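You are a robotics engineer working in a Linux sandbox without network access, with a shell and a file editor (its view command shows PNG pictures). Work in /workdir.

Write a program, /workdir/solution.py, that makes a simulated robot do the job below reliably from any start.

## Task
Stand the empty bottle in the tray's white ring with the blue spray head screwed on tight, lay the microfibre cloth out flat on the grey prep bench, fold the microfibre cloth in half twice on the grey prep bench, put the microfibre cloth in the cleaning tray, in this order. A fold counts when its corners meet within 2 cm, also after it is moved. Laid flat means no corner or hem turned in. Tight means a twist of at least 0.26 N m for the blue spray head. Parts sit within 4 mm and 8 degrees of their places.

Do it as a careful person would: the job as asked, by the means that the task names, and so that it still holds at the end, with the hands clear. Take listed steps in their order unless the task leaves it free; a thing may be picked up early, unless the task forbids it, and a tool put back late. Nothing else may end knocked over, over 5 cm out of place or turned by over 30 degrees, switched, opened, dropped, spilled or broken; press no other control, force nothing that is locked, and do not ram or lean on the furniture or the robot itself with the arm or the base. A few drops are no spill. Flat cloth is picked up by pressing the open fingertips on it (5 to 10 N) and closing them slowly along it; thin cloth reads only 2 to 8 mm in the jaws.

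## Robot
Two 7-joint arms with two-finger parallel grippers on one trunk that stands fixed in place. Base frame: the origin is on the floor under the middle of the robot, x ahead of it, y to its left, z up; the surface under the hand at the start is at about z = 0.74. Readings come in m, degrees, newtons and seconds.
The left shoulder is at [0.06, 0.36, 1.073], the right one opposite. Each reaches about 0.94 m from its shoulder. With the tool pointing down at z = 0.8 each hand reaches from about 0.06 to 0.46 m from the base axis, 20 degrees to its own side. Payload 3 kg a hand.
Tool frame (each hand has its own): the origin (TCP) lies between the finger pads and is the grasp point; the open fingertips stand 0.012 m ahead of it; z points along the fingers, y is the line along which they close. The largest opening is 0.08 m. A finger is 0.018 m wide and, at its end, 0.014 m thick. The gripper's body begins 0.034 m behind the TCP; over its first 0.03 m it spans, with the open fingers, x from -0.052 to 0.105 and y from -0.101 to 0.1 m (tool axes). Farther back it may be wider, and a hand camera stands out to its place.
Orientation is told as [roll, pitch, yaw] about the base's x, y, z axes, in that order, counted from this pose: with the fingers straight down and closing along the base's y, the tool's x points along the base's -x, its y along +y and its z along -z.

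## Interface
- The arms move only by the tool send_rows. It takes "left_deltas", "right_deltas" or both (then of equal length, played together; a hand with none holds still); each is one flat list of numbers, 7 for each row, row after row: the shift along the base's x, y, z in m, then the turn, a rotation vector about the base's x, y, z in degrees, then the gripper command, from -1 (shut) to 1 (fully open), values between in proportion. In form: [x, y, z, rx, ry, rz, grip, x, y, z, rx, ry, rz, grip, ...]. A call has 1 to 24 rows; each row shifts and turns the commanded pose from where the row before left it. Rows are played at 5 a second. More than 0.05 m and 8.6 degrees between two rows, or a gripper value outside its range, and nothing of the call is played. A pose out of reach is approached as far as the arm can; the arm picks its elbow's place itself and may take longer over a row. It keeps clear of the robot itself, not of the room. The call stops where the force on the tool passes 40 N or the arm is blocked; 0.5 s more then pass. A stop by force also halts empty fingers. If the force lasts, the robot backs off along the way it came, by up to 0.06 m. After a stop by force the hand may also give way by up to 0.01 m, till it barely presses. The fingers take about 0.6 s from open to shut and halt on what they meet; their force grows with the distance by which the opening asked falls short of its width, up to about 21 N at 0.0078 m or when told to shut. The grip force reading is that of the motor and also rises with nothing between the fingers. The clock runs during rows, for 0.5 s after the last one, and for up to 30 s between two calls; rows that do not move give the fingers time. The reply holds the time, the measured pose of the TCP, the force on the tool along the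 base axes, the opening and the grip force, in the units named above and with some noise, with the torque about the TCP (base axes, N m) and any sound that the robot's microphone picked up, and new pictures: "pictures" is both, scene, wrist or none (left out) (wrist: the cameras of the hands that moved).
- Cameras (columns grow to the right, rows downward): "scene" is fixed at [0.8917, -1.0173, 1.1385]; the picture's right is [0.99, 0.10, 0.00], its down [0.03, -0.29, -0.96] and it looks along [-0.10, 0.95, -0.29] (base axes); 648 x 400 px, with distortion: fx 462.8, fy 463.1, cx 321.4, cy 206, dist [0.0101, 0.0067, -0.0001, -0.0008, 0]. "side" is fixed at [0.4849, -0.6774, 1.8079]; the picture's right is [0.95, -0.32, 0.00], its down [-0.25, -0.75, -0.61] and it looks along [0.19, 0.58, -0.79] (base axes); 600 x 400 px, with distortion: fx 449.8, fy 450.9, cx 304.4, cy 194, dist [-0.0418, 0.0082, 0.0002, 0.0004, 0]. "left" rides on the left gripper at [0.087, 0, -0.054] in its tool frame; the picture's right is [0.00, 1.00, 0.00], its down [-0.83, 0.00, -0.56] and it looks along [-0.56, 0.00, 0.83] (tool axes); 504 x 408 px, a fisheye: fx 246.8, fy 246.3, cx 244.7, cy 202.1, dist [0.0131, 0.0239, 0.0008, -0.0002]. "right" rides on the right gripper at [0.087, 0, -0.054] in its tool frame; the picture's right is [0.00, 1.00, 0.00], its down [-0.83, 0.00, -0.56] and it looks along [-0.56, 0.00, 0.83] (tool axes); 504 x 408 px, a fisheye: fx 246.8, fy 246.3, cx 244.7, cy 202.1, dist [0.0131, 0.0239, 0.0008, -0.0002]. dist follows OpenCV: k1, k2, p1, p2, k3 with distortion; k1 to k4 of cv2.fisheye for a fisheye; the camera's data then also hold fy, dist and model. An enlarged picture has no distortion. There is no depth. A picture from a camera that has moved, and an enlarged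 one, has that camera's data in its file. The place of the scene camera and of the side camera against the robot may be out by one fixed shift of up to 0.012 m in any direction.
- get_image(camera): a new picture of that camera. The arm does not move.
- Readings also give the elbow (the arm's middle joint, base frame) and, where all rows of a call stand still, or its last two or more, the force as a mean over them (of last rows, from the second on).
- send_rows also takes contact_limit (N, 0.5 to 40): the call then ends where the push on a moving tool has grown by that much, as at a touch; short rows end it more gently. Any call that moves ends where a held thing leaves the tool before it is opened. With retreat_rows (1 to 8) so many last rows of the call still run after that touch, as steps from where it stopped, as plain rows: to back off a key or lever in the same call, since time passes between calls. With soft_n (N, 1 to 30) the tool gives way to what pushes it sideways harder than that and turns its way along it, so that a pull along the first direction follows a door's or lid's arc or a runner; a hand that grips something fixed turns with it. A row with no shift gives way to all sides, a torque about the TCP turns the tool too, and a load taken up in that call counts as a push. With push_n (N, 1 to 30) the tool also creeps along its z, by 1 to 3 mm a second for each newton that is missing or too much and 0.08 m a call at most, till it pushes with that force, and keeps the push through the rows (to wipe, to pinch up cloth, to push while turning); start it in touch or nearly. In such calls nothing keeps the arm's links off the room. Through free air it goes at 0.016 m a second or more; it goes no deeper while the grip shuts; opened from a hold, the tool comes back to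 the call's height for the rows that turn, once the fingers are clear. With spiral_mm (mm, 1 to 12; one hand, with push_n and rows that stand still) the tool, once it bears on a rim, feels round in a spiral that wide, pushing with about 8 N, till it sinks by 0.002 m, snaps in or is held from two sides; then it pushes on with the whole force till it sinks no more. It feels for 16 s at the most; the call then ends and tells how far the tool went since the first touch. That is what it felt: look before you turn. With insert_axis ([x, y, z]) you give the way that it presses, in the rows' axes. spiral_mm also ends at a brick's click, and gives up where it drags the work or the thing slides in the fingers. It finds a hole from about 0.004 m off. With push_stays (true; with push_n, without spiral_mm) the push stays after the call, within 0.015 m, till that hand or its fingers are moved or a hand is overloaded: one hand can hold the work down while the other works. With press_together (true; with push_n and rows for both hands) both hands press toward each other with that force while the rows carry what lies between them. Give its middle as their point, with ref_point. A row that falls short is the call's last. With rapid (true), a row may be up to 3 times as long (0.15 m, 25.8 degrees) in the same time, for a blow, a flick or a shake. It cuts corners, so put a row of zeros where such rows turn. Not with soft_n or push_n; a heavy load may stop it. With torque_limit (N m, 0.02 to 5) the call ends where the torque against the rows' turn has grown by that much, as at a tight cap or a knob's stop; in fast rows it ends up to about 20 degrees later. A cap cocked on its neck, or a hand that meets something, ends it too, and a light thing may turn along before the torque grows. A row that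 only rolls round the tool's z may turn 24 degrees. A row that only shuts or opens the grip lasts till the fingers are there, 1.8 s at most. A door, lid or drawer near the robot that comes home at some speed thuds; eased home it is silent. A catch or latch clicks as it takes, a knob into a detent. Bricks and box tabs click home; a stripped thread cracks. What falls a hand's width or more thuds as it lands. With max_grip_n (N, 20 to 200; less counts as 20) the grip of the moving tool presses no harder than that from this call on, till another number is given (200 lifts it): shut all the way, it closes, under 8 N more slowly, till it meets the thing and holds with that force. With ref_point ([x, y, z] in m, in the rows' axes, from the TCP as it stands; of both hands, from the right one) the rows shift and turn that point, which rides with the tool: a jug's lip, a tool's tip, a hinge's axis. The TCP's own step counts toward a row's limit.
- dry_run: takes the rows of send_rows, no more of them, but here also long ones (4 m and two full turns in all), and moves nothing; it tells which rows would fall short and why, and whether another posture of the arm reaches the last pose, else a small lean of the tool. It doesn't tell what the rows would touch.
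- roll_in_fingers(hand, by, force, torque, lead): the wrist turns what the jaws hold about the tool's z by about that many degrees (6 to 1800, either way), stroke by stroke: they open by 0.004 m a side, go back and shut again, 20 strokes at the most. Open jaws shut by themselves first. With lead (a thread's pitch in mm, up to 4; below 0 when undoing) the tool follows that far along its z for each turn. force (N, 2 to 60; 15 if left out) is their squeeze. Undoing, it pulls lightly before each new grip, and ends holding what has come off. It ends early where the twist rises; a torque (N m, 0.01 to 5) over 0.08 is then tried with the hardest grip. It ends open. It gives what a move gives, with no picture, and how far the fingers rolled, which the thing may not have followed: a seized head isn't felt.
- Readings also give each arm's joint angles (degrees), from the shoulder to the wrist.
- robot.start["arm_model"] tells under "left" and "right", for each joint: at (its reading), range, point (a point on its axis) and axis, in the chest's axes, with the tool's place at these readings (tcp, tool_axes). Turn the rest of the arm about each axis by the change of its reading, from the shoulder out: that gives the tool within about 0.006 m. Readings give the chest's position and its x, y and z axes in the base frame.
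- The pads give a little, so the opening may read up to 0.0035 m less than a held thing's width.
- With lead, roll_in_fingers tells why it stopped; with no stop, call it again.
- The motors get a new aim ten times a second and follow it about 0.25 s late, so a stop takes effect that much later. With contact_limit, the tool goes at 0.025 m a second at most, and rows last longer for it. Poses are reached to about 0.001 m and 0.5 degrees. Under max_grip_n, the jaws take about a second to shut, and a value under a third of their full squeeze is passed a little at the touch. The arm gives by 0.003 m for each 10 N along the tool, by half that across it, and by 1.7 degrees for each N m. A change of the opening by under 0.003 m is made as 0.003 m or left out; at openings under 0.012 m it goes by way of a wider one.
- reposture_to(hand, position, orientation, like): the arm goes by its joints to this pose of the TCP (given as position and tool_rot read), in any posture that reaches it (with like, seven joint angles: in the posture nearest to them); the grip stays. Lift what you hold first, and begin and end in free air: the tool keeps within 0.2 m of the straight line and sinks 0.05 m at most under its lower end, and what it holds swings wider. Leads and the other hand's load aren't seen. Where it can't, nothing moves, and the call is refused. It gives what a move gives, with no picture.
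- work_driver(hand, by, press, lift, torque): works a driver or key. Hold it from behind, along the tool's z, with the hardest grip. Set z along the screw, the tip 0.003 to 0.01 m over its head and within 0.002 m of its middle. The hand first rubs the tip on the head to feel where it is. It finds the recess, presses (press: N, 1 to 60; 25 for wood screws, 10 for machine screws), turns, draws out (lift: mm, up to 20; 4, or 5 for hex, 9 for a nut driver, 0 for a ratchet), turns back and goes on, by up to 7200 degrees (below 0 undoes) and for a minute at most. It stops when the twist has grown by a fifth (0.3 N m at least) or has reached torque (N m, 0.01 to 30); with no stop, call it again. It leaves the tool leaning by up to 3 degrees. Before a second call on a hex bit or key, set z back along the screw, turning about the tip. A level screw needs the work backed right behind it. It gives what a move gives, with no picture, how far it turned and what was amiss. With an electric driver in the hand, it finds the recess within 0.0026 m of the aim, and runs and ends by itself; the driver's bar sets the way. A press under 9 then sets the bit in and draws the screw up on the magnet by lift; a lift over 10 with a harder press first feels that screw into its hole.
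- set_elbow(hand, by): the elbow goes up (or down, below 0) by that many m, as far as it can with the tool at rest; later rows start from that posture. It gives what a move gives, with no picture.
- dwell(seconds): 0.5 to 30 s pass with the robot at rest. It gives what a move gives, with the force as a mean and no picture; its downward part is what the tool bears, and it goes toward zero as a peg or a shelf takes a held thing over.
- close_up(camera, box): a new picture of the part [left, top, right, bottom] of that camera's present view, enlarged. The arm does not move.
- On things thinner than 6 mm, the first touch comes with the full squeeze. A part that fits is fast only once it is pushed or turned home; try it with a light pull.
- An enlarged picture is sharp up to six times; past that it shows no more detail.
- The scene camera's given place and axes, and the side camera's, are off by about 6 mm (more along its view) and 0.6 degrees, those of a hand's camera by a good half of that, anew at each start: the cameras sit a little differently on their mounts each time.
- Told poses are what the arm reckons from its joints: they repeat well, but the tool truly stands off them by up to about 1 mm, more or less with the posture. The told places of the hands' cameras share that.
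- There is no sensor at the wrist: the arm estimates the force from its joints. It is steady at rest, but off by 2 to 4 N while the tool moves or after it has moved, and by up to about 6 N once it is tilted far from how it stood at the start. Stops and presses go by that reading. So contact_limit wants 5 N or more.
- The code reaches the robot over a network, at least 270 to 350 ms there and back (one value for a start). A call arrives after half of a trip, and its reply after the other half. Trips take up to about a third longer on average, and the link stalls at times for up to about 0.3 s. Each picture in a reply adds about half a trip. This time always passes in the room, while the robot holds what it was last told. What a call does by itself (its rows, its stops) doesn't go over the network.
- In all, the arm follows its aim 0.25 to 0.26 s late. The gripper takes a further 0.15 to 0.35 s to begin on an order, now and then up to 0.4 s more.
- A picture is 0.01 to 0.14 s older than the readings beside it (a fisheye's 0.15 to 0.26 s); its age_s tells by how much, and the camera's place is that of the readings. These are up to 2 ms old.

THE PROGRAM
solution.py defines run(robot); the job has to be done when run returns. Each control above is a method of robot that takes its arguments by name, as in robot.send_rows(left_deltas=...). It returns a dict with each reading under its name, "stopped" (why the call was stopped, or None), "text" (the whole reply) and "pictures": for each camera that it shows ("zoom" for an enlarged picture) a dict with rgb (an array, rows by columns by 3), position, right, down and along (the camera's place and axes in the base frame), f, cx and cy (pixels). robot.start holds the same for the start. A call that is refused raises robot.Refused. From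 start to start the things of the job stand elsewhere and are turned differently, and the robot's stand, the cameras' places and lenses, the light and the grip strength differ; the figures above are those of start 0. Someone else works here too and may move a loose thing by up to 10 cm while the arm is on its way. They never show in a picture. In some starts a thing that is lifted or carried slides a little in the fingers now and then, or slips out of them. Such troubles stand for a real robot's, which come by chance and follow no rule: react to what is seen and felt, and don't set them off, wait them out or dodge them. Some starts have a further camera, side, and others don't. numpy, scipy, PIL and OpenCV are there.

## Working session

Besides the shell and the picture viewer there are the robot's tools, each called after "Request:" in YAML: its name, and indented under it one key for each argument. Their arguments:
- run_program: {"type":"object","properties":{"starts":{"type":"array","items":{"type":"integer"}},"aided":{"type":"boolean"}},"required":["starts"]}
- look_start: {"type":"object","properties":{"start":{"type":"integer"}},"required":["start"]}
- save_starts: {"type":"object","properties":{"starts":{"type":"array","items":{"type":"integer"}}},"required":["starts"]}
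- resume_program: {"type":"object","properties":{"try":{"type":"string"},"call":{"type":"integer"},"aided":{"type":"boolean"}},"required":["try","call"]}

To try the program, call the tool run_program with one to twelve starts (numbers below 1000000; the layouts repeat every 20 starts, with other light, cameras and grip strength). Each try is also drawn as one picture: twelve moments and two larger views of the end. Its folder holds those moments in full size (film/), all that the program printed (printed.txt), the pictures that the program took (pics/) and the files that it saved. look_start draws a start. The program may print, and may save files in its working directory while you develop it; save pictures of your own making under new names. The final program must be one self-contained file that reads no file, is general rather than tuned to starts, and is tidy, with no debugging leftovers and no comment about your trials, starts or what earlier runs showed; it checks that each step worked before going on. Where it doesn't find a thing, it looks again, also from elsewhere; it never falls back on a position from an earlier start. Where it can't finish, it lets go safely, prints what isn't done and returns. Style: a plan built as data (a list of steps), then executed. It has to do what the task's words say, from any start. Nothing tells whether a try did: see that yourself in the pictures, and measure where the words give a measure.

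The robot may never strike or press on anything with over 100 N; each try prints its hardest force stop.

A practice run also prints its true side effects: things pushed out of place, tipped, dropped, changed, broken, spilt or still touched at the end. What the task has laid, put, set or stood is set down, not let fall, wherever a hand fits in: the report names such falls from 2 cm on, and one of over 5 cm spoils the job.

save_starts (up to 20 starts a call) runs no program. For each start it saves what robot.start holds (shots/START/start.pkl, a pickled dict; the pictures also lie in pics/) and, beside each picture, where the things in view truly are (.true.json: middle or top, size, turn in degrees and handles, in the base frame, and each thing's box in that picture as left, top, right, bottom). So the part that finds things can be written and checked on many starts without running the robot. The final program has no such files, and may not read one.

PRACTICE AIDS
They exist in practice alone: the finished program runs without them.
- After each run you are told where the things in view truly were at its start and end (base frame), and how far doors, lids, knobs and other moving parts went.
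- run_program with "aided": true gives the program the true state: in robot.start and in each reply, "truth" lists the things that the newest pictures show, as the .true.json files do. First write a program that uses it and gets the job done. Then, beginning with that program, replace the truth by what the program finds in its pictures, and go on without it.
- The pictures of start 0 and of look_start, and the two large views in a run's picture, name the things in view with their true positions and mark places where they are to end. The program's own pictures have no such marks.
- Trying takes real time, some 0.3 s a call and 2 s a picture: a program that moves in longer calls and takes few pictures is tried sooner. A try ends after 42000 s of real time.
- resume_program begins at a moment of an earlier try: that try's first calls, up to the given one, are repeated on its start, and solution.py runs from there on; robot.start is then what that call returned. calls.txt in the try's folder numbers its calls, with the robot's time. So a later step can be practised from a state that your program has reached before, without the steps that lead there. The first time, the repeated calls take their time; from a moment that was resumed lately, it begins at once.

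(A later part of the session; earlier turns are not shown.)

```bash
cd /workdir; cat src/c_body.py src/d_bottle.py
```

```text
# ---------------------------------------------------------------- the robot

# A waypoint of one hand; what is None stays as it is. `step` is the longest shift of a row on the way to it.
To = namedtuple('To', 'place frame opening rows step ramp', defaults=(None, None, None, 1, None, False))
# An upright obstacle.
Post = namedtuple('Post', 'place radius top')
OPEN, SHUT = 0.08, 0.0
WRIST_BEHIND_TOOL = 0.21
CRUISE = 1.0
# Points on the underside of a hand in its own axes: fingers, palm, the box on its back, camera and flange.
HAND_BULK = np.array([(0, y, z) for y, z in ((0, 0.012), (0.025, 0.012), (0.05, 0.005), (0.065, -0.02))]
                     + [(x, y, -0.036) for x in (-0.018, 0.018) for y in (0.02, 0.04, 0.06, 0.08, 0.1)]
                     + [(x, 0.015, -0.048) for x in (-0.052, -0.035, 0.04, 0.06, 0.08, 0.1, 0.112)]
                     + [(x, y, -0.11) for x, y in ((-0.05, 0.0), (-0.035, 0.035), (0.035, 0.035))])
HAND_BULK = np.concatenate([HAND_BULK, HAND_BULK * [1, -1, 1]])


def wait(rows):
    return To(rows=rows)


def grip_command(opening):
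    return float(np.clip(2 * opening / OPEN - 1, -1, 1))


class Body:
    """Moves the hands through waypoints, takes pictures and keeps the newest readings."""

    def __init__(self, robot):
        self.robot = robot
        self.readings = dict(robot.start)
        self.cameras = list(robot.start['pictures'])
        self.mounts = {hand: Mount() for hand in HANDS}
        self.openings = {hand: self.width(hand) for hand in HANDS}
        self.aims = {}
        self.posts = {}

    def place(self, hand):
        return np.array(self.readings[hand + '_position'])

    def frame(self, hand):
        return tool_frame(*self.readings[hand + '_tool_rot'])

    def yaw(self, hand):
        return yaw_of(hand, *self.aim(hand))

    def width(self, hand):
        return self.readings[hand + '_width']

    def aim(self, hand):
        return self.aims.get(hand) or (self.place(hand), self.frame(hand))

    def clearance(self, place, frame):
        """The gap between a hand in this pose and the nearest post."""
        points = HAND_BULK @ frame.T + place
        return min((np.hypot(np.maximum(np.linalg.norm(points[:, :2] - post.place, axis=1) - post.radius, 0),
                             np.maximum(points[:, 2] - post.top, 0)).min() for post in self.posts.values()),
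                   default=1.0)

    def passes_posts(self, hand, rows):
        place, frame = self.aim(hand)
        least = min(0.008, self.clearance(place, frame) - 0.001)
        for row in rows:
            for _ in range(3):
                place, frame = place + np.divide(row[:3], 3), turned(np.divide(row[3:6], 3)) @ frame
                if self.clearance(place, frame) < least:
                    return False
        return True

    def travel(self, **goals):
        """Brings hands through free air to their goals: up, across and down, over the posts if need be."""
        paths = {}
        for hand, goal in goals.items():
            here = self.aim(hand)[0]
            for floor in (0.0, CRUISE):
                level = max(here[2], goal.place[2], floor)
                paths[hand] = [To(at(here, level)), goal._replace(place=at(goal.place, level)), To(goal.place), wait(1)]
                if self.passes_posts(hand, self._rows({hand: paths[hand]}, 0.05, 15)[0][hand]):
                    break
        self.move(step=0.05, turn=15, **paths)

    def picture(self, camera, box=None):
        if box is None:
            reply = self.robot.get_image(camera=camera)
        else:
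            reply = self.robot.close_up(camera=camera, box=box)
        self.readings.update(reply)
        picture = Picture(camera, reply['pictures'][camera if box is None else 'zoom'])
        return picture.remount(self.mounts[camera].error) if camera in self.mounts else picture

    def move(self, step=0.045, turn=12.0, may_stop=False, left=None, right=None, **options):
        """Plays both hands' waypoints in time with each other. Returns why the robot stopped early, if it did."""
        paths = {hand: [path] if isinstance(path, To) else path
                 for hand, path in zip(HANDS, (left, right)) if path}
        rows, ends = self._rows(paths, step, turn)
        if not all(self.passes_posts(hand, rows[hand]) for hand in rows):
            raise Trouble('a hand would strike the stand or the bottle')
        if 'push_n' not in options and any(np.linalg.norm(row[:3]) > 0.0499 or np.linalg.norm(row[3:6]) > 8.55
                                           for hand in rows for row in rows[hand]):
            options['rapid'] = True
        for first in range(0, max(map(len, rows.values())), 24):
            part = {hand: rows[hand][first:first + 24] for hand in rows}
            deltas = {hand + '_deltas': np.ravel(part[hand]).tolist() for hand in part}
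            reply = self.robot.send_rows(**deltas, **options)
            self.readings.update(reply)
            self.openings.update({hand: (part[hand][-1][6] + 1) * OPEN / 2 for hand in part})
            stop = reply['stopped'] or ('a pose is out of reach' if 'out of reach' in reply['text'] else None)
            if stop:
                self.aims.clear()
                if may_stop:
                    return stop
                raise Trouble(stop)
        for hand in paths:
            self.aims[hand] = None if 'push_n' in options else ends[hand]
        return None

    def _rows(self, paths, step, turn):
        state = {hand: (*self.aim(hand), grip_command(self.openings[hand])) for hand in paths}
        rows = {hand: [] for hand in paths}
        for index in range(max(map(len, paths.values()))):
            legs, count = {}, 1
            for hand, path in paths.items():
                goal = path[index] if index < len(path) else To()
                place, frame, grip = state[hand]
                state[hand] = (place if goal.place is None else np.asarray(goal.place, float),
                               frame if goal.frame is None else goal.frame,
                               grip if goal.opening is None else grip_command(goal.opening))
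                shift = state[hand][0] - place
                swing = swing_between(hand, (place, frame), state[hand][:2])
                count = max(count, goal.rows, int(np.ceil(np.linalg.norm(shift) / (goal.step or step) - 1e-6)),
                            int(np.ceil(np.linalg.norm(swing) / turn - 1e-6)))
                legs[hand] = (np.concatenate([shift, swing]), grip if goal.ramp else state[hand][2], state[hand][2])
            for hand, (change, grip_before, grip_after) in legs.items():
                grips = np.linspace(grip_before, grip_after, count + 1)[1:]
                rows[hand] += [[*(change / count), grip] for grip in grips]
        return rows, {hand: state[hand][:2] for hand in paths}


def middle_yaw(hand, place):
    """The yaw at which the wrist can turn about 135 degrees either way."""
    return bearing(place[:2] - SHOULDER[hand]) + (45 if hand == 'right' else -45)


def yaw_of(hand, place, frame):
    """A hand's turn about the vertical, counted round the middle of its wrist's range."""
    return nearest_turn(bearing(-frame[:2, 0]), middle_yaw(hand, place))


def swing_between(hand, start, end):
    """The rotation vector from one pose to another, by the way round that the wrist can go."""
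    swing = Rotation.from_matrix(end[1] @ start[1].T).as_rotvec(degrees=True)
    both_down = max(start[1][2, 2], end[1][2, 2]) < -0.5
    if both_down and abs(swing[2]) > 60 and swing[2] * (yaw_of(hand, *end) - yaw_of(hand, *start)) < 0:
        swing -= 360 * unit(swing)
    return swing


def yaw_closing_along(hand, place, axis):
    """The handier of the two yaws at which the fingers close along this axis."""
    return nearest_turn(bearing(axis) + 90, middle_yaw(hand, place) + (-23 if hand == 'right' else 23), 180)


def beyond_reach(hand, wrist):
    """By how much a place of the wrist lies too far from its shoulder (below 0: too near), and in which direction."""
    offset = wrist[:2] - SHOULDER[hand]
    radius, longest = np.linalg.norm(offset), np.sqrt(0.69 ** 2 - (wrist[2] - 1.073) ** 2) + 0.085
    return max(radius - longest, 0) - max(0.34 - radius, 0), offset / radius


def leaning(hand, place, yaw, **details):
    """A waypoint with the tool pointing down, or leaning as much as it must to get there."""
    excess, way = beyond_reach(hand, place + WRIST_BEHIND_TOOL * UP)
    lean = np.degrees(np.arcsin(np.clip(excess / 0.17, -0.55, 0.55)))
    return To(place, turned(at(-leftward(way), 0) * lean) @ pointing_down(yaw), **details)


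def overlooking(hand, spot, height, yaw):
    """A waypoint that puts the hand's camera over this spot, or as near to that as the arm reaches."""
    frame = tool_frame(0, 17, yaw)
    place = at(spot, BENCH + height) - frame @ CAMERA_ON_TOOL
    excess, way = beyond_reach(hand, place - WRIST_BEHIND_TOOL * frame[:, 2])
    return To(place - at(way, 0) * excess, frame, OPEN)


# ---------------------------------------------------------------- looking round

PARKED = {'left': To(np.array([0.45, 0.48, 1.08]), pointing_down(-30), OPEN),
          'right': To(np.array([0.43, -0.36, 1.08]), pointing_down(30), OPEN)}
# Pairs of places from which the left and the right hand look over the bench, with their pitch and yaw.
OUTLOOKS = [(([0.42, 0.36, 1.15], 13, 0), ([0.48, -0.10, 1.15], 6, 0)),
            (([0.55, 0.22, 1.15], 6, -20), ([0.42, -0.28, 1.15], 13, 15)),
            (([0.52, 0.50, 1.13], 6, 0), ([0.56, 0.02, 1.12], 0, 20)),
            (([0.60, 0.34, 1.12], 10, -80), ([0.62, -0.24, 1.12], 0, 10))]


class Job:
    """The robot and what it has found out so far."""

    def __init__(self, robot):
        self.body = Body(robot)
        self.edge = self.tray = self.ring = None
        self.head = self.bottle = self.stand = None
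        self.cloth = None
        self.carried = {}


def search(job, what, find):
    """Looks over the bench from one pair of places after another until `find` makes something of the pictures."""
    pictures = []
    for outlook in OUTLOOKS:
        job.body.travel(**{hand: To(np.array(place), tool_frame(0, pitch, yaw), OPEN)
                           for hand, (place, pitch, yaw) in zip(HANDS, outlook)})
        pictures = [job.body.picture(camera) for camera in job.body.cameras] + [p for p in pictures if p.fisheye]
        found = find(pictures)
        if all(item is not None for item in found):
            return found
    raise Trouble(f'{what} cannot be found')


def first_found(pictures, find):
    return next((found for picture in pictures if picture.fisheye and (found := find(picture)) is not None), None)


def sight(job, hand, what, find, colour, near):
    """Finds a coloured thing near its last place with a hand's camera, and takes its outline from a close-up."""
    wide = job.body.picture(hand)
    found = [(distance(place[:2], near[:2]), place, outline) for place, outline in find(wide)]
    gap, place, outline = min(found, key=lambda item: item[0], default=(1.0, None, None))
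    close = job.body.picture(hand, wide.box_round(outline)) if gap < 0.14 else None
    outlines = blobs(colour(close.rgb), 2000, 11) if close else []
    if not outlines:
        raise Trouble(f'{what} is not where it was')
    return place, Sighting(close, outlines[0])


def sight_head(job, hand, near):
    return sight(job, hand, 'the spray head', lambda picture: heads_in(picture, near[2]), blue, near)


def see_head(job, hand, near, height_doubt):
    place, sighting = sight_head(job, hand, near)
    pose, left_over = fit_head([sighting], at(place, near[2]), height_doubt)
    if left_over > 0.001:
        raise Trouble('the spray head does not stand upright')
    return pose


def see_bottle(job, hand, near, foot=BENCH):
    """The place of the upright bottle's axis, from its label."""
    middle = foot + (LABEL_LOW + LABEL_HIGH) / 2
    place, sighting = sight(job, hand, 'the bottle', lambda picture: labels_in(picture, middle), pale_yellow, near)
    pose, left_over = fit_pose([sighting], label_misfit, [*place[:2], foot, 0, 0, 0], [0.02, 0.02, 0.0005, 0, 0, 0])
    if left_over > 0.003:
        raise Trouble('the bottle does not stand upright')
    return pose[:2]


def sight_ring(job, near, within):
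    wide = job.body.picture('left')
    middle = ring_in(wide, near, within)
    if middle is None:
        raise Trouble('the ring is not where it was')
    close = job.body.picture('left', wide.box_round(wide.pixels(circle(0.031, RING_TOP) + at(middle, 0))))
    return middle, Sighting(close, ring_rim(close, middle))


def fit_ring(sightings, middle, mount=None):
    pose, left_over = fit_pose(sightings, ring_misfit, [*middle, RING_TOP, 0, 0, 0], [0.02, 0.02, 0.0005, 0, 0, 0], mount)
    if left_over > 0.001:
        raise Trouble('the pictures of the ring disagree')
    return pose[:2]


def find_tray(job):
    """Views of the ring from three sides give both its place and the true seat of the left camera."""
    body = job.body
    job.edge, job.tray = search(job, 'the tray', lambda pictures: (first_found(pictures, bench_edge_in),
                                                                   first_found(pictures, tray_in)))
    body.travel(left=overlooking('left', job.tray.middle, 0.36, -60))
    middle, _ = sight_ring(job, job.tray.middle, 0.2)
    sightings = []
    for turn, z in ((-110, 1.02), (0, 0.87), (110, 0.95)):
        body.travel(left=To(at(middle, z), pointing_down(middle_yaw('left', middle) + turn)))
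        middle, sighting = sight_ring(job, middle, 0.14)
        sightings.append(sighting)
    job.ring = fit_ring(sightings, middle, body.mounts['left'])


def find_parts(job):
    """Views of the head from three sides give both its pose and the true seat of the right camera."""
    body = job.body
    head, bottle = search(job, 'the bottle or its head', lambda pictures: (
        agreed_place(pictures, lambda picture: heads_in(picture, HEAD_IN_STAND)), agreed_place(pictures, labels_in)))
    job.bottle = bottle[:2]
    on_bottle = distance(head[:2], job.bottle) < 0.04
    head, sightings = at(head, HEAD_ON_NECK if on_bottle else HEAD_IN_STAND), []
    for turn, z in ((-100, 1.04), (100, 0.98), (0, 1.0)):
        body.travel(right=leaning('right', at(head, z), middle_yaw('right', head) + turn), left=PARKED['left'])
        place, sighting = sight_head(job, 'right', head)
        head = at(place, head[2])
        sightings.append(sighting)
    job.head, left_over = fit_head(sightings, head, 0.005 if on_bottle else 0.001, body.mounts['right'])
    if left_over > 0.001:
        raise Trouble('the pictures of the spray head disagree')
    if not on_bottle:
        note_stand(job)


def note_stand(job):
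    job.stand = job.head[:2]
    job.body.posts['stand'] = Post(job.stand, STAND_RADIUS, STAND_TOP)


# ---------------------------------------------------------------- the bottle

SIDE_GRIP = frame_from(np.array([0.0, -1.0, -0.05]), UP)
SIDE_GRIP_HEIGHT = BENCH + 0.075
BOTTLE_WIDTHS, HEAD_WIDTHS = (0.040, 0.050), (0.016, 0.023)
TIGHT, TIGHT_ENOUGH = 0.5, 0.36


def grip(job, hand, what, widths):
    job.body.move(**{hand: [To(opening=SHUT)]})
    job.carried[hand] = what
    check_grip(job, hand, widths)


def check_grip(job, hand, widths):
    if not widths[0] < job.body.width(hand) < widths[1]:
        raise Trouble(f'the {hand} hand has no proper hold of the {job.carried[hand]}')


def hold_bottle(job):
    """The left hand takes the bottle from the side and keeps it on the bench, within the right hand's reach."""
    body = job.body
    body.travel(left=To(at(job.bottle + [0, 0.2], CRUISE), pointing_down(-30), OPEN))
    body.move(left=[To(at(job.bottle + [0, 0.2], 0.93), SIDE_GRIP), wait(1)])
    job.bottle = see_bottle(job, 'left', job.bottle)
    gap = 0.11
    for _ in range(6):
        place = at(job.bottle + [0, gap], SIDE_GRIP_HEIGHT)
        back = max(place[1], body.aim('left')[0][1])
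        body.move(left=[To([place[0], back, body.aim('left')[0][2]]), To(place), wait(1)], step=0.03)
        before, job.bottle = job.bottle, see_bottle(job, 'left', job.bottle)
        stayed = distance(before, job.bottle) < 0.008
        if stayed and gap < 0.1:
            break
        gap = 0.06 if stayed else 0.11
    else:
        raise Trouble('the bottle does not stay in its place')
    body.move(left=[To(at(job.bottle + [0, 0.002], SIDE_GRIP_HEIGHT)), wait(1)], step=0.015)
    grip(job, 'left', 'bottle', BOTTLE_WIDTHS)
    offset = job.bottle - SHOULDER['right']
    if np.linalg.norm(offset) > 0.745:
        shift = np.array([np.sqrt(max(0.73 ** 2 - offset[1] ** 2, 0.4 ** 2)) - offset[0], 0, 0])
        here = body.aim('left')[0]
        body.move(left=[To(here + 0.008 * UP, rows=2), To(here + shift + 0.008 * UP), To(here + shift, rows=3), wait(1)],
                  step=0.02)
        check_grip(job, 'left', BOTTLE_WIDTHS)
        job.bottle = job.bottle + shift[:2]


def take_head(job, hand, height_doubt):
    """Grips the upright head from above by its flat sides, after a last look from close by."""
    body = job.body
    for _ in range(4):
        frame = pointing_down(nearest_turn(job.head[5], middle_yaw(hand, job.head), 180))
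        body.travel(**{hand: To(job.head[:3] + 0.05 * UP, frame, OPEN)})
        before, job.head = job.head, see_head(job, hand, job.head, height_doubt)
        if distance(before[:2], job.head[:2]) < 0.004 and abs(nearest_turn(before[5] - job.head[5], 0)) < 8:
            break
    else:
        raise Trouble('the spray head does not stay in its place')
    frame = pointing_down(nearest_turn(job.head[5], body.yaw(hand), 180))
    body.move(**{hand: [To(job.head[:3] + 0.04 * UP, frame, 0.05), To(job.head[:3]), wait(1)]}, step=0.014)
    grip(job, hand, 'spray head', HEAD_WIDTHS)


def head_in_hand(job, hand, yaw):
    """The pose of the head as it is held, which tells whether it has slid in the fingers."""
    body = job.body
    check_grip(job, hand, HEAD_WIDTHS)
    expected = np.array([*body.place(hand), 0, 0, yaw])
    wide = body.picture(hand)
    close = body.picture(hand, wide.box_round(wide.pixels(HEAD_HULL @ pose_frame(expected).T + expected[:3])))
    outlines = blobs(blue(close.rgb), 2000, 11)
    if not outlines:
        raise Trouble('the spray head is not in the hand')
    pose, left_over = fit_pose([Sighting(close, outlines[0])], head_misfit, expected, [0.003, 0.003, 0.003, 2, 2, 1])
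    if left_over > 0.001:
        raise Trouble('the spray head has twisted in the hand')
    return pose


def upright_over(job, hand, held):
    """How to hold the hand so that the held head is upright: its frame, and its offset from the head."""
    righting = turned([-held[3], -held[4], 0])
    return righting @ job.body.frame(hand), righting @ (job.body.place(hand) - held[:3])


def lower_to_touch(job, hand, place, force):
    """Goes slowly to a place; tells whether something was met on the way."""
    stop = job.body.move(**{hand: To(place)}, step=0.005, contact_limit=force, may_stop=True)
    if stop and 'force' not in stop:
        raise Trouble(stop)
    return bool(stop)


def set_head_on_neck(job):
    body = job.body
    if distance(job.head[:2], job.bottle) < 0.04:
        take_head(job, 'right', 0.005)
        return
    take_head(job, 'right', 0.001)
    note_stand(job)
    clear = HEAD_ON_NECK + TUBE_LENGTH - 0.02
    body.move(right=[To(at(job.stand, HEAD_IN_STAND + 0.02), step=0.01), To(at(job.stand, clear)),
                     To(at(job.bottle, clear)), wait(1)], step=0.03)
    frame, offset = upright_over(job, 'right', head_in_hand(job, 'right', job.head[5]))
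    body.move(right=[To(at(job.bottle, clear) + offset, frame), wait(1)])
    for _ in range(3):
        touched = lower_to_touch(job, 'right', at(job.bottle, HEAD_ON_NECK - 0.012) + offset, 7)
        if not touched or body.place('right')[2] - offset[2] < HEAD_ON_NECK + 0.011:
            break
    else:
        raise Trouble('the dip tube does not go into the neck')
    check_grip(job, 'right', HEAD_WIDTHS)
    if np.linalg.norm(offset) > 0.003 or frame[2, 2] > -np.cos(np.radians(2)):
        job.head = at(job.bottle, HEAD_ON_NECK).tolist() + [0, 0, job.head[5]]
        job.head = np.array(job.head)
        body.move(right=[To(opening=0.05, rows=5), To(body.place('right') + 0.05 * UP)], step=0.015)
        take_head(job, 'right', 0.005)


def twist(job):
    """The torque between the head and the bottle, as both arms feel it."""
    return (job.body.readings['right_torque'][2] - job.body.readings['left_torque'][2]) / 2


def turn_head(job, by, **options):
    frame = job.body.aim('right')[1]
    return job.body.move(right=[To(frame=turned([0, 0, by * part]) @ frame) for part in (0.5, 1)], turn=15, **options)


def cinch(job, idle_twist):
    """Turns on in small steps until the twist is well over what is asked, or a grip gives. Returns the greatest."""
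    width, greatest = job.body.width('right'), 0.0
    for _ in range(8):
        job.body.move(right=[To(frame=turned([0, 0, -4]) @ job.body.aim('right')[1])])
        greatest = max(greatest, twist(job) - idle_twist)
        if greatest > TIGHT or job.body.width('right') > width + 0.0008:
            break
    return greatest


def screw_head_tight(job):
    body = job.body
    last_yaw, idle_twists = middle_yaw('right', job.bottle) - 90, []
    for _ in range(9):
        check_grip(job, 'left', BOTTLE_WIDTHS)
        check_grip(job, 'right', HEAD_WIDTHS)
        if body.yaw('right') < last_yaw + 20:
            place, frame = at(job.bottle, body.place('right')[2]), pointing_down(body.yaw('right') + 180)
            body.move(right=[To(opening=0.04, rows=4), To(place + 0.032 * UP, rows=2), To(frame=frame), wait(1),
                             To(place + 0.0005 * UP, rows=3), wait(1)], turn=22.5)
            grip(job, 'right', 'spray head', HEAD_WIDTHS)
        stop = turn_head(job, last_yaw - body.yaw('right'), push_n=4, torque_limit=0.3, may_stop=True)
        if not stop:
            idle_twists.append(twist(job))
        elif 'torque' not in stop:
            raise Trouble(stop)
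        elif body.place('right')[2] > HEAD_SCREWED + 0.0045:
            turn_head(job, 40, push_n=4, may_stop=True)
        elif cinch(job, np.mean(idle_twists or [0.0])) > TIGHT_ENOUGH:
            break
    else:
        raise Trouble('the spray head does not come tight')
    yaw = body.yaw('right')
    job.head = np.array([*job.bottle, body.place('right')[2], 0, 0, yaw])
    body.move(right=[To(frame=pointing_down(yaw + 3)), To(opening=OPEN, rows=5), To(job.head[:3] + 0.07 * UP)], step=0.03)
    del job.carried['right']
    release_bottle(job)
    body.travel(right=PARKED['right'])


def release_bottle(job):
    """The left hand opens, backs away from the bottle and turns to point down again."""
    place = job.body.aim('left')[0]
    job.carried.pop('left', None)
    job.body.move(left=[To(opening=OPEN, rows=6), To(place + [0, 0.04, 0], step=0.015), To(place + [0, 0.11, 0]),
                        To(at(place + [0, 0.15, 0], CRUISE)), To(frame=pointing_down(-45))])


def stand_in_ring(job):
    """The left hand carries the bottle by its head, sights the ring once more and feels the foot into it."""
    body = job.body
    body.travel(left=To(at(job.head, CRUISE), pointing_down(nearest_turn(job.head[5], -30, 180)), OPEN))
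    job.head = see_head(job, 'left', job.head, 0.003)
    take_head(job, 'left', 0.003)
    tall, facing = job.head[2] - BENCH, job.head[5] - body.yaw('left')
    level = TRAY_RIM + 0.012 + tall
    body.move(left=[To(at(job.head, level), step=0.01), To(at(job.ring + [0, -0.08], level), pointing_down(0)), wait(2)],
              step=0.03)
    middle, sighting = sight_ring(job, job.ring, 0.14)
    job.ring = fit_ring([sighting], middle)
    held = head_in_hand(job, 'left', facing)
    label = at(see_bottle(job, 'left', held[:2], held[2] - tall), held[2] - tall + LABEL_LOW)
    axis = unit(held[:3] - label)
    held[3:5] = np.degrees([-axis[1], axis[0]])
    frame, offset = upright_over(job, 'left', held)
    seated = BENCH + 0.004 + tall
    for nudge in [(0, 0)] + [0.0025 * way for way in DIRECTIONS[::6]]:
        body.move(left=[To(at(body.place('left'), level + offset[2])), To(at(job.ring + nudge, level) + offset, frame),
                        wait(1)], step=0.02)
        lower_to_touch(job, 'left', at(job.ring + nudge, seated - 0.004) + offset, 6)
        check_grip(job, 'left', HEAD_WIDTHS)
        if body.place('left')[2] - offset[2] < seated + 0.005:
            break
    else:
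        raise Trouble('the bottle does not go into the ring')
    body.move(left=[To(opening=0.05, rows=5), To(at(body.place('left'), seated + 0.06), opening=OPEN), wait(1)], step=0.015)
    del job.carried['left']
    job.head = see_head(job, 'left', at(job.ring, seated), 0.003)
    if distance(job.head[:2], job.ring) > 0.008 or job.head[2] > seated + 0.005:
        raise Trouble('the bottle does not stand in the ring')
    body.posts['bottle'] = Post(job.ring, 0.04, job.head[2] + 0.013)
```

```bash
cd /workdir; cat src/e_cloth.py src/f_plan.py dev/hook.py dev/build.py
```

```text
# ---------------------------------------------------------------- handling cloth

# How a piece of cloth is pinched: how far inside its edge, how wide the fingers start, the height of the tool,
# the push in newtons, and the tilt that lets the outer finger down to the bench beside a thick edge.
Pinch = namedtuple('Pinch', 'inset opening height push tilt')
TIP_PINCH = Pinch(0.013, 0.044, 0.757, 6, 0)
FOLD_PINCH = Pinch(0.013, 0.044, 0.757, 6, 0)
EDGE_PINCH = Pinch(0.015, 0.05, 0.759, 8, 5)
SPINE_PINCH = Pinch(0.015, 0.06, 0.762, 8, 5)
LOOK_HEIGHT = 0.87
CORNER_INSET = 0.012
FOLD_SHIFT, FOLD_SHORT = 0.006, 0.004
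REFOLD_AT, REFOLD_SHORT, REFOLD_SHIFT, REFOLD_DROP = 0.065, 0.004, 0.007, 0.016


def see_cloth(job, near, height=0.36):
    """Looks down on the cloth until the whole of it is in view."""
    for attempt in range(4):
        hand, other = HANDS if near[1] > -0.06 else HANDS[::-1]
        yaw = -90 if hand == 'left' else 90
        job.body.travel(**{hand: overlooking(hand, near, height, yaw if attempt % 2 == 0 else yaw / 4), other: PARKED[other]})
        job.cloth = cloth_in(job.body.picture(hand), near, 0.32)
        if job.cloth and job.cloth.whole:
            return job.cloth
        near, height = (job.cloth or find_cloth(job)).middle, 0.42
    raise Trouble('the cloth cannot be seen as a whole')


def find_cloth(job):
    def largest(pictures):
        found = [cloth_in(picture, np.array([0.55, 0.1]), np.array([0.4, 0.62])) for picture in pictures if picture.fisheye]
        return [max(filter(None, found), key=lambda cloth: cloth.spread, default=None)]

    return search(job, 'the cloth', largest)[0]


def pinch_pose(job, hand, place, outward, pinch):
    """The pose in which a hand can pinch here with its fingers closing along `outward`; None if there is none."""
    handy = yaw_closing_along(hand, place, outward)
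    place = at(place + outward * 0.012 * np.sin(np.radians(pinch.tilt)), pinch.height)
    excess, way = beyond_reach(hand, place + WRIST_BEHIND_TOOL * UP)
    sideways = leftward(outward) * np.sign(leftward(outward) @ way or 1)
    lean = np.degrees(excess / WRIST_BEHIND_TOOL / max(0.3, sideways @ way)) if excess > 0 else 0
    if lean > 18 or excess < -0.07:
        return None
    for yaw in (handy, handy - 180, handy + 180):
        frame = turned(at(-leftward(sideways) * lean + leftward(outward) * pinch.tilt, 0)) @ pointing_down(yaw)
        if abs(yaw - middle_yaw(hand, place)) < 150 and job.body.clearance(place, frame) > 0.015:
            return To(place, frame)
    return None


def pinch_cloth(job, pinch, holds):
    """Pinches the cloth with one hand or both.

    `holds` gives for each hand a tip of the outline, the offset from it to the pinch, and the way the fingers close.
    Each tip is looked at again from close by. Returns the places of the tips as they were found then.
    """
    body = job.body

    def poses(tips):
        found = {hand: pinch_pose(job, hand, tips[hand] + offset, outward, pinch)
                 for hand, (_, offset, outward) in holds.items()}
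        if not all(found.values()):
            raise Trouble('the cloth lies where a hand cannot take it')
        return found

    tips = {hand: hold[0] for hand, hold in holds.items()}
    body.travel(**{hand: To(at(pose.place, LOOK_HEIGHT), pose.frame, OPEN) for hand, pose in poses(tips).items()})
    tips = {hand: see_tip(job, hand, tips[hand], 0.022) for hand in holds}
    body.move(step=0.03, **{hand: [To(pose.place + 0.07 * UP, pose.frame, pinch.opening), To(pose.place + 0.012 * UP),
                                   wait(1), To(pose.place), wait(1)] for hand, pose in poses(tips).items()})
    sink = 0.002 * UP * bool(pinch.tilt)
    job.carried.update(dict.fromkeys(holds, 'cloth'))
    if body.move(push_n=pinch.push, may_stop=True,
                 **{hand: [wait(2), To(body.aim(hand)[0] - sink, opening=SHUT, rows=5, ramp=True), wait(2)] for hand in holds}):
        body.move(**{hand: To(opening=SHUT, rows=4) for hand in holds})
    check_cloth_held(job)
    return tips


def see_tip(job, hand, near, within):
    part = cloth_in(job.body.picture(hand), near, within + 0.05)
    tip = part and part.tip_near(near, within)
    if not tip:
        raise Trouble('the cloth is not where it was')
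    return tip.place


def check_cloth_held(job):
    for hand in job.carried:
        if job.body.width(hand) < 0.001:
            raise Trouble(f'the {hand} hand has no hold of the cloth')


def release_cloth(job, hands, opening=0.03):
    job.body.move(**{hand: [To(opening=opening, rows=4), To(job.body.aim(hand)[0] + 0.03 * UP),
                            To(job.body.aim(hand)[0] + 0.11 * UP)] for hand in hands})
    for hand in hands:
        job.carried.pop(hand, None)


def abreast(x, y, z, span, yaws=(-90, 90), **details):
    """Waypoints for both hands side by side, a span apart."""
    return [leaning(hand, np.array([x, y + side * span / 2, z]), yaw, **details)
            for hand, side, yaw in zip(HANDS, (1, -1), yaws)]


def move_both(job, pairs, step):
    job.body.move(left=[pair[0] for pair in pairs], right=[pair[1] for pair in pairs], step=step)
    check_cloth_held(job)


def tray_side(job):
    """The y at which the tray begins."""
    return job.tray.middle[1] - TRAY_HALF @ np.abs(job.tray.along[::-1])


def laying_place(job):
    """The middle of the near hem of the cloth laid out between the stand and the tray."""
    y = min(job.stand[1] + 0.275, tray_side(job) - 0.165)
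    return np.array([max(job.edge + 0.025, 0.355), y])


# ---------------------------------------------------------------- laying the cloth flat

def is_flat(cloth):
    return (cloth.depth > CLOTH_LENGTH - 0.011 and cloth.breadth > CLOTH_WIDTH - 0.008 and cloth.spread > 0.95
            and np.linalg.norm(cloth.corners - cloth.box, axis=1).max() < 0.012)


def corner_holds(cloth, far, pinch):
    """How both hands take the near or the far corners of the spread cloth."""
    corners = cloth.corners[2:] if far else cloth.corners[:2]
    across = unit(corners[0] - corners[1])
    outward = leftward(across) * (-1 if far else 1)
    return {hand: (corner, -outward * pinch.inset - side * across * CORNER_INSET, outward)
            for hand, corner, side in zip(HANDS, corners, (1, -1))}


def can_pinch(job, pinch, holds):
    return all(pinch_pose(job, hand, tip + offset, outward, pinch) for hand, (tip, offset, outward) in holds.items())


def best_hem(job, cloth):
    """The holds on the short hem whose corners lie most open, if the cloth is spread well enough to have one."""
    if cloth.spread < 0.6 or cloth.depth < cloth.breadth or abs(bearing(cloth.away)) > 40:
        return None
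    choices = []
    for far in (False, True):
        holds = corner_holds(cloth, far, TIP_PINCH)
        tips = [cloth.tip_near(hold[0], 0.01) for hold in holds.values()]
        span = distance(holds['left'][0], holds['right'][0])
        if all(tips) and 0.2 < span < 0.275 and can_pinch(job, TIP_PINCH, holds):
            flaw = sum(max(abs(tip.angle - 92) - 12, 0) for tip in tips) + 1000 * max(CLOTH_WIDTH - 0.008 - span, 0)
            choices.append((flaw + 5 * far, far, holds))
    return min(choices)[2] if choices else None


def lay_down(job, span):
    """Lets the cloth hang from two corners of a short hem and draws it out over the bench."""
    x, y = laying_place(job)
    far = x + CLOTH_LENGTH - 0.023
    move_both(job, [abreast(x - 0.05, y, 1.11, span), [wait(3)] * 2], step=0.05)
    move_both(job, [abreast(x - 0.05, y, 1.085, span), abreast(x - 0.01, y, 1.045, span, step=0.03),
                    abreast(far - 0.07, y, 0.81, span), abreast(far, y, 0.768, span, step=0.03)], step=0.04)
    release_cloth(job, HANDS, 0.025)
    return see_cloth(job, np.array([x + CLOTH_LENGTH / 2, y]))


def lay_by_hem(job, holds):
    body = job.body
    pinch_cloth(job, TIP_PINCH, holds)
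    span = min(distance(body.place('left'), body.place('right')) - 0.004, CLOTH_WIDTH - 0.036)
    x, y = laying_place(job)
    middle = (body.place('left') + body.place('right')) / 2
    inward = np.sign(x + CLOTH_LENGTH / 2 - middle[0])
    move_both(job, [[To(body.place(hand) + [0.02 * inward, 0, 0.05], rows=2) for hand in HANDS],
                    abreast(middle[0] + 0.08 * inward, (middle[1] + y) / 2, 1.0, span)], step=0.05)
    return lay_down(job, span)


def tip_hold(job, hand, tip):
    """How a hand takes a tip: along its middle line, or as near to that as the hand has room."""
    for turn in (0, 20, -20, 40, -40):
        holds = {hand: (tip.place, -tip.outward * TIP_PINCH.inset, heading(bearing(tip.outward) + turn))}
        if can_pinch(job, TIP_PINCH, holds):
            return holds
    return None


def take_tip(job, hand, tips):
    """Pinches the first of these tips that the hand can get at."""
    holds = next(filter(None, (tip_hold(job, hand, tip) for tip in tips)), None)
    if not holds:
        raise Trouble('no corner of the cloth can be taken')
    pinch_cloth(job, TIP_PINCH, holds)


def trail_from_right_hand(job):
    """Hangs the cloth from the right hand and trails it out, which shows the corner farthest from the one held."""
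    body = job.body
    x, y = min(max(job.edge + 0.13, 0.38), job.stand[0] - 0.11), job.stand[1] - 0.26
    here = body.place('right')
    yaw = nearest_turn(0, body.yaw('right'), 180)
    path = [(here[0], here[1], 0.81), (x, (2 * here[1] + y + 0.58) / 3, 1.03), (x, y + 0.58, 1.19)]
    body.move(right=[leaning('right', np.array(place), yaw) for place in path] + [wait(3)],
              left=[To(), To(), PARKED['left']], step=0.05)
    path = [(x, y + 0.57, 1.165), (x, y + 0.47, 1.115), (x, y + 0.14, 0.82), (x, y, 0.775)]
    body.move(right=[leaning('right', np.array(place), yaw) for place in path], step=0.04)
    check_cloth_held(job)
    spot = np.array([x + 0.03, y + 0.3])
    body.travel(left=overlooking('left', spot, 0.36, -20))
    job.cloth = cloth_in(body.picture('left'), spot, 0.3)
    if not job.cloth:
        raise Trouble('the cloth is not to be seen')
    held = body.place('right')[:2]
    return sorted((tip for tip in job.cloth.tips if distance(tip.place, held) > 0.15), key=lambda tip: -distance(tip.place, held))


def open_out(job, cloth):
    """From a heap: finds two opposite corners, lays the cloth doubled on that diagonal, and takes a short hem."""
    body = job.body
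    free_middle = laying_place(job)
    take_tip(job, 'right', sorted(cloth.tips, key=lambda tip: distance(tip.place, free_middle) + tip.angle / 1500))
    for attempt in range(6):
        tips = trail_from_right_hand(job)
        if tips and distance(tips[0].place, body.place('right')[:2]) > 0.36:
            break
        if tips and (tips[0].angle < 85 or attempt % 2):
            release_cloth(job, ['right'])
            body.travel(left=PARKED['left'])
            take_tip(job, 'right', tips)
    else:
        raise Trouble('the cloth does not hang open')
    take_tip(job, 'left', tips[:1])
    yaws = [nearest_turn(0, body.yaw(hand), 180) for hand in HANDS]
    start = (body.place('left') + body.place('right')) / 2
    x, y = min(max(job.edge + 0.04, 0.34), job.stand[0] - 0.21), min(job.stand[1] + 0.19, tray_side(job) - 0.235)
    move_both(job, [abreast(start[0], start[1], 0.82, 0.36, yaws), abreast(start[0], (start[1] + y) / 2, 1.0, 0.38, yaws),
                    abreast(x + 0.21, y, 0.99, 0.38, yaws), [wait(2)] * 2], step=0.05)
    move_both(job, [abreast(x + dx, y, z, 0.38, yaws) for dx, z in ((0.2, 0.95), (0.09, 0.83), (0, 0.77))], step=0.035)
    release_cloth(job, ['left'])
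    spot = np.array([x + 0.12, y - 0.02])
    body.travel(left=overlooking('left', spot, 0.36, -45))
    job.cloth = cloth_in(body.picture('left'), spot, 0.3)
    held = body.place('right')[:2]
    peaks = [tip for tip in (job.cloth.tips if job.cloth else [])
             if tip.angle < 120 and 0.2 < distance(tip.place, held) < 0.265 and tip.place[0] > x + 0.1]
    take_tip(job, 'left', sorted(peaks, key=lambda tip: tip.place[1]))
    x, y = laying_place(job)
    move_both(job, [[To(body.place('left') + [-0.02, -0.01, 0.06]), To(body.place('right') + [0.02, 0.01, 0.05])],
                    abreast(x + 0.03, y - 0.06, 1.0, 0.2)], step=0.05)
    return lay_down(job, CLOTH_WIDTH - 0.026)


def lay_flat(job):
    cloth = see_cloth(job, (job.cloth or find_cloth(job)).middle)
    lays_by_hem = 0
    for _ in range(8):
        near_hem = cloth.corners[:2].mean(0)
        if is_flat(cloth) and distance(near_hem, laying_place(job)) < 0.06 and abs(bearing(cloth.away)) < 12:
            return
        holds = best_hem(job, cloth) if lays_by_hem < 4 else None
        cloth, lays_by_hem = (lay_by_hem(job, holds), lays_by_hem + 1) if holds else (open_out(job, cloth), 0)
    raise Trouble('the cloth does not come to lie flat')


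# ---------------------------------------------------------------- folding and stowing

def arc(hand, start, end, yaw, rise, stations):
    """Waypoints along the way from start to end, given as (share of the way, share of the rise, extra height)."""
    return [leaning(hand, at(start + (end - start) * way, 0.757 + share * rise + extra), yaw)
            for way, share, extra in stations]


def fold_once(job):
    """Both hands carry the near corners over to the far ones, which are sighted again from the top of the arc."""
    body, cloth = job.body, job.cloth
    holds = corner_holds(cloth, False, FOLD_PINCH)
    pinch_cloth(job, FOLD_PINCH, holds)
    starts = {hand: body.place(hand)[:2] for hand in HANDS}
    yaws = {hand: body.yaw(hand) for hand in HANDS}
    far = dict(zip(HANDS, cloth.corners[2:]))
    rise = (CLOTH_LENGTH / 2 - 0.03) * 0.85 + 0.01
    body.move(step=0.035, **{hand: arc(hand, starts[hand], starts[hand] + cloth.away * (CLOTH_LENGTH - 0.06), yaws[hand], rise,
                                       ((0.08, 0, 0.035), (0.3, 0.8, 0), (0.5, 1, 0))) + [wait(1)] for hand in HANDS})
    check_cloth_held(job)
    far = {hand: see_tip(job, hand, far[hand] - 0.012 * cloth.away, 0.035) for hand in HANDS}
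    across = unit(far['left'] - far['right'])
    away = -leftward(across)
    paths = {}
    for hand, side in zip(HANDS, (1, -1)):
        overhang = CLOTH_LENGTH - (far[hand] - starts[hand]) @ away
        end = far[hand] - away * (overhang + FOLD_SHORT) - across * (side * CORNER_INSET + FOLD_SHIFT)
        paths[hand] = arc(hand, starts[hand], end, nearest_turn(bearing(across), yaws[hand], 180), rise,
                          ((0.7, 0.8, 0), (0.92, 0, 0.035), (1, 0, 0.01))) + [wait(1)]
    body.move(step=0.035, **paths)
    check_cloth_held(job)
    release_cloth(job, HANDS, 0.025)
    cloth = see_cloth(job, (far['left'] + far['right']) / 2 - away * CLOTH_LENGTH / 4, 0.3)
    if not is_folded(cloth, CLOTH_LENGTH / 2, CLOTH_WIDTH):
        raise Trouble('the corners of the first fold do not meet')


def is_folded(cloth, depth, breadth):
    return abs(cloth.depth - depth) < 0.03 and abs(cloth.breadth - breadth) < 0.03


def fold_again(job):
    """The left hand carries the left end, both layers, over to the right end."""
    body, cloth = job.body, job.cloth
    across = unit(cloth.corners[2] - cloth.corners[3])
    away = -leftward(across)
    tips = pinch_cloth(job, EDGE_PINCH, {'left': (cloth.corners[2], -away * REFOLD_AT - across * EDGE_PINCH.inset, across)})
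    start, yaw = body.place('left')[:2], body.yaw('left')
    breadth = (tips['left'] - cloth.corners[3]) @ across
    rise = (CLOTH_WIDTH / 2 - 0.025) * 0.85 + 0.015
    body.move(left=arc('left', start, start - across * (CLOTH_WIDTH - 0.05), yaw, rise,
                       ((0.08, 0, 0.032), (0.3, 0.85, 0), (0.5, 1, 0))) + [wait(1)], step=0.03)
    check_cloth_held(job)
    corner = see_tip(job, 'left', cloth.corners[3] + 0.008 * across, 0.03)
    overhang = breadth - (start - corner) @ across
    end = corner - away * (REFOLD_AT - REFOLD_SHIFT) + across * (overhang + REFOLD_SHORT)
    body.move(left=arc('left', start, end, yaw, rise, ((0.7, 0.85, 0), (0.92, 0, 0.042), (1, 0, REFOLD_DROP + 0.002))) + [wait(1)],
              step=0.03)
    check_cloth_held(job)
    release_cloth(job, ['left'], 0.045)
    cloth = see_cloth(job, corner - away * CLOTH_LENGTH / 4 + across * CLOTH_WIDTH / 4, 0.28)
    if not is_folded(cloth, CLOTH_LENGTH / 2, CLOTH_WIDTH / 2):
        raise Trouble('the corners of the second fold do not meet')


def stow_cloth(job):
    """The left hand draws the folded cloth by its spine over the bench and the rim into the tray."""
    body = job.body
    body.travel(left=overlooking('left', job.tray.middle - [0.03, 0.05], 0.4, -90))
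    job.tray = tray_in(body.picture('left')) or search(job, 'the tray', lambda pictures: [first_found(pictures, tray_in)])[0]
    cloth = job.cloth
    spine = cloth.box[2] - cloth.box[0]
    pinch_cloth(job, SPINE_PINCH, {'left': (cloth.corners[0], cloth.box[0] + spine / 2 - cloth.corners[0] - cloth.across * SPINE_PINCH.inset,
                                            cloth.across)})
    start, along = body.place('left')[:2], job.tray.along
    across = leftward(along)
    end = job.tray.middle - along * 0.04 + across * 0.055
    yaw = nearest_turn(bearing(along), body.yaw('left'), 180)
    path = [(start + 0.01 * cloth.across, 0.775), (end - across * 0.215, 0.785), (end - across * 0.185, 0.797),
            (end - across * 0.05, 0.797), (end, 0.772)]
    body.move(left=[leaning('left', at(place, z), yaw) for place, z in path] + [wait(1)], step=0.03)
    check_cloth_held(job)
    release_cloth(job, ['left'], 0.04)
    cloth = see_cloth(job, end - across * 0.05, 0.33)
    offsets = (cloth.outline - job.tray.middle) @ np.stack([along, across], 1)
    if (np.abs(offsets) > TRAY_HALF).any():
        raise Trouble('the cloth does not lie within the tray')


# ---------------------------------------------------------------- the plan

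def withdraw(job):
    job.body.travel(**PARKED)


def let_go(job):
    """Sets down what the hands hold, opens them and takes them up out of the way."""
    body = job.body
    if 'cloth' in job.carried.values():
        drop = max(body.place(hand)[2] for hand in job.carried) - 0.79
        if drop > 0.03:
            body.move(may_stop=True, **{hand: To(body.place(hand) - drop * UP) for hand in job.carried})
    for hand in HANDS[::-1]:
        if body.frame(hand)[2, 2] > -0.5:
            release_bottle(job)
        elif body.place(hand)[2] < CRUISE or hand in job.carried:
            body.move(may_stop=True, step=0.03, **{hand: [To(opening=0.05, rows=5), To(at(body.place(hand), max(CRUISE, body.place(hand)[2])))]})
    job.carried.clear()


# After trouble in a step the hands let go, and the work goes on from the step named in `again_from`.
Step = namedtuple('Step', 'what do again_from tries')
PLAN = [
    Step('find the tray and its ring', find_tray, find_tray, 4),
    Step('find the bottle and the spray head', find_parts, find_parts, 4),
    Step('hold the bottle', hold_bottle, find_parts, 4),
    Step('set the spray head on the bottle', set_head_on_neck, find_parts, 4),
    Step('screw the spray head tight', screw_head_tight, find_parts, 3),
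    Step('stand the bottle in the ring', stand_in_ring, stand_in_ring, 4),
    Step('lay the cloth out flat', lay_flat, lay_flat, 6),
    Step('fold the cloth in half', fold_once, lay_flat, 3),
    Step('fold the cloth in half again', fold_again, lay_flat, 3),
    Step('put the cloth in the tray', stow_cloth, stow_cloth, 1),
    Step('take the hands clear', withdraw, withdraw, 2),
]


def run(robot):
    job = Job(robot)
    failures = [0] * len(PLAN)
    index = 0
    while index < len(PLAN):
        step = PLAN[index]
        try:
            step.do(job)
            index += 1
        except (Trouble, robot.Refused) as trouble:
            print(f'Could not {step.what}: {trouble}')
            failures[index] += 1
            let_go(job)
            if failures[index] == step.tries:
                print('Not done: ' + '; '.join(step.what for step in PLAN[index:]))
                return
            index = [other.do for other in PLAN].index(step.again_from)
    print('Done.')


# ================= development logging
import os, pickle, sys, traceback
_S = int(os.getcwd().split('start')[-1]) if 'start' in os.getcwd() else 0
_truth = {}; _n = [0]; _job = [None]
def _log(*a):
    with open('log.txt', 'a') as f: print(*a, file=f)
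def _mm(v): return '(' + ' '.join('%d' % round(x * 1000) for x in v) + ')'
def _state(b):
    for t in b.readings.get('truth') or []: _truth[t['name']] = t
    r = b.readings; out = []
    for h in HANDS: out.append('%s%s y%d w%.1f' % (h[0].upper(), _mm(b.place(h)), yaw_of(h, b.place(h), b.frame(h)), b.width(h) * 1000))
    if 'bottle' not in b.posts:
        out.append('T%.2f/%.2f' % (r['left_torque'][2], r['right_torque'][2]))
        for k, n in (('b', 'empty spray bottle'), ('h', 'blue spray head')):
            if n in _truth: t = _truth[n]; out.append('%s%s y%d t%d' % (k, _mm(t['centre']), t['yaw'], t['tilt']))
    elif 'microfibre cloth' in _truth:
        t = _truth['microfibre cloth']; out.append(' '.join(_mm(np.array(c) - [0, 0, .74]) for c in t['own_corners']) + ' %s top%d' % (t['lies_open'], t['top_z'] * 1000 - 740))
    return ' '.join(out)
def _who():
    return '/'.join([f.name for f in traceback.extract_stack() if f.filename == __file__ and not f.name.startswith(('_', '<')) and f.name not in ('run', 'move_both', 'sight', 'travel')][-2:])
_move, _picture, _init = Body.move, Body.picture, Job.__init__
def _jinit(self, robot): _init(self, robot); _job[0] = self
def _mv(self, *a, **k):
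    try: return _move(self, *a, **k)
    finally:
        r = self.readings
        ex = [l[:160] for l in r['text'].split('\n') if not l.startswith(('time', 'left_', 'right_', 'left j', 'right j', 'chest', 'taken'))]
        _log('%.0f' % r['time'], _who(), _state(self), *ex)
def _pic(self, camera, box=None):
    p = _picture(self, camera, box); r = self.readings; _n[0] += 1; name = '%03d_%s' % (_n[0], _who().split('/')[-1]); st = _state(self)
    pickle.dump({'pic': r['pictures'][camera if box is None else 'zoom'], 'truth': list(_truth.values()), 'cam': camera, 'mount': self.mounts[camera].error if camera in self.mounts else None,
                 'read': {k: v for k, v in r.items() if k not in ('pictures', 'arm_model')}}, open(name + '.pkl', 'wb'))
    cv2.imwrite(name + '.jpg', r['pictures'][camera if box is None else 'zoom']['rgb'][:, :, ::-1])
    if box is None: _log('%.0f' % r['time'], 'PIC', name, camera)
    return p
Body.move, Body.picture, Job.__init__ = _mv, _pic, _jinit
def _wrap(name, show):
    f = globals()[name]
    def _g(*a, **k):
        v = f(*a, **k); _log('   >', name, show(v)); return v
    globals()[name] = _g
_wrap('fit_pose', lambda v: '%s %s %.2f' % (np.round(v[0][:3] * 1000, 1), np.round(v[0][3:], 1), v[1] * 1000)) if 0 else None
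_wrap('see_head', lambda v: '%s %s' % (np.round(v[:3] * 1000, 1), np.round(v[3:], 1)))
_wrap('head_in_hand', lambda v: '%s %s' % (np.round(v[:3] * 1000, 1), np.round(v[3:], 1)))
_wrap('see_bottle', lambda v: np.round(v * 1000, 1)); _wrap('fit_ring', lambda v: np.round(v * 1000, 1)); _wrap('see_tip', _mm); _wrap('cinch', lambda v: '%.2f' % v)
_wrap('see_cloth', lambda c: 'd%.0f b%.0f s%.2f gaps%s corners %s' % (c.depth * 1000, c.breadth * 1000, c.spread, _mm(np.linalg.norm(c.corners - c.box, axis=1)), ' '.join(map(_mm, c.corners))))
def _gaps():
    c = np.array(_truth['microfibre cloth']['own_corners']); D = c[:, None] - c[None]
    return np.linalg.norm(D[..., :2], axis=-1) * 1000, np.linalg.norm(D, axis=-1) * 1000
def _step(s):
    def _do(job):
        _log('==', s.what)
        try: s.do(job)
        except Exception as e: _log('!!', repr(e)); raise
        t = job.body.readings['time']
        if 'microfibre cloth' in _truth:
            h, d = _gaps()
            if s.do is lay_flat: print('flat t%d open %s' % (t, _truth['microfibre cloth']['lies_open']))
            if s.do is fold_once: print('fold1', np.sort(h, 1)[:, 1].round().astype(int)[[0, 2]], np.sort(d, 1)[:, 1].max().round())
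            if s.do in (fold_again, stow_cloth): print(s.do.__name__, 't%d xy %d 3d %d' % (t, h.max(), d.max()))
    _do.__name__ = s.do.__name__
    return _do
_dos = {s.do: _step(s) for s in PLAN}
PLAN[:] = [s._replace(do=_dos[s.do], again_from=_dos[s.again_from]) for s in PLAN]
import sys, glob
parts=[open(f).read() for f in sorted(glob.glob('/workdir/src/[a-z]_*.py'))]
open('/workdir/dev/core.py','w').write(''.join(parts))
if len(sys.argv)>1:
    open('/workdir/solution.py','w').write(''.join(parts)+''.join(open(f).read() for f in sys.argv[1:] if f!='clean'))
```

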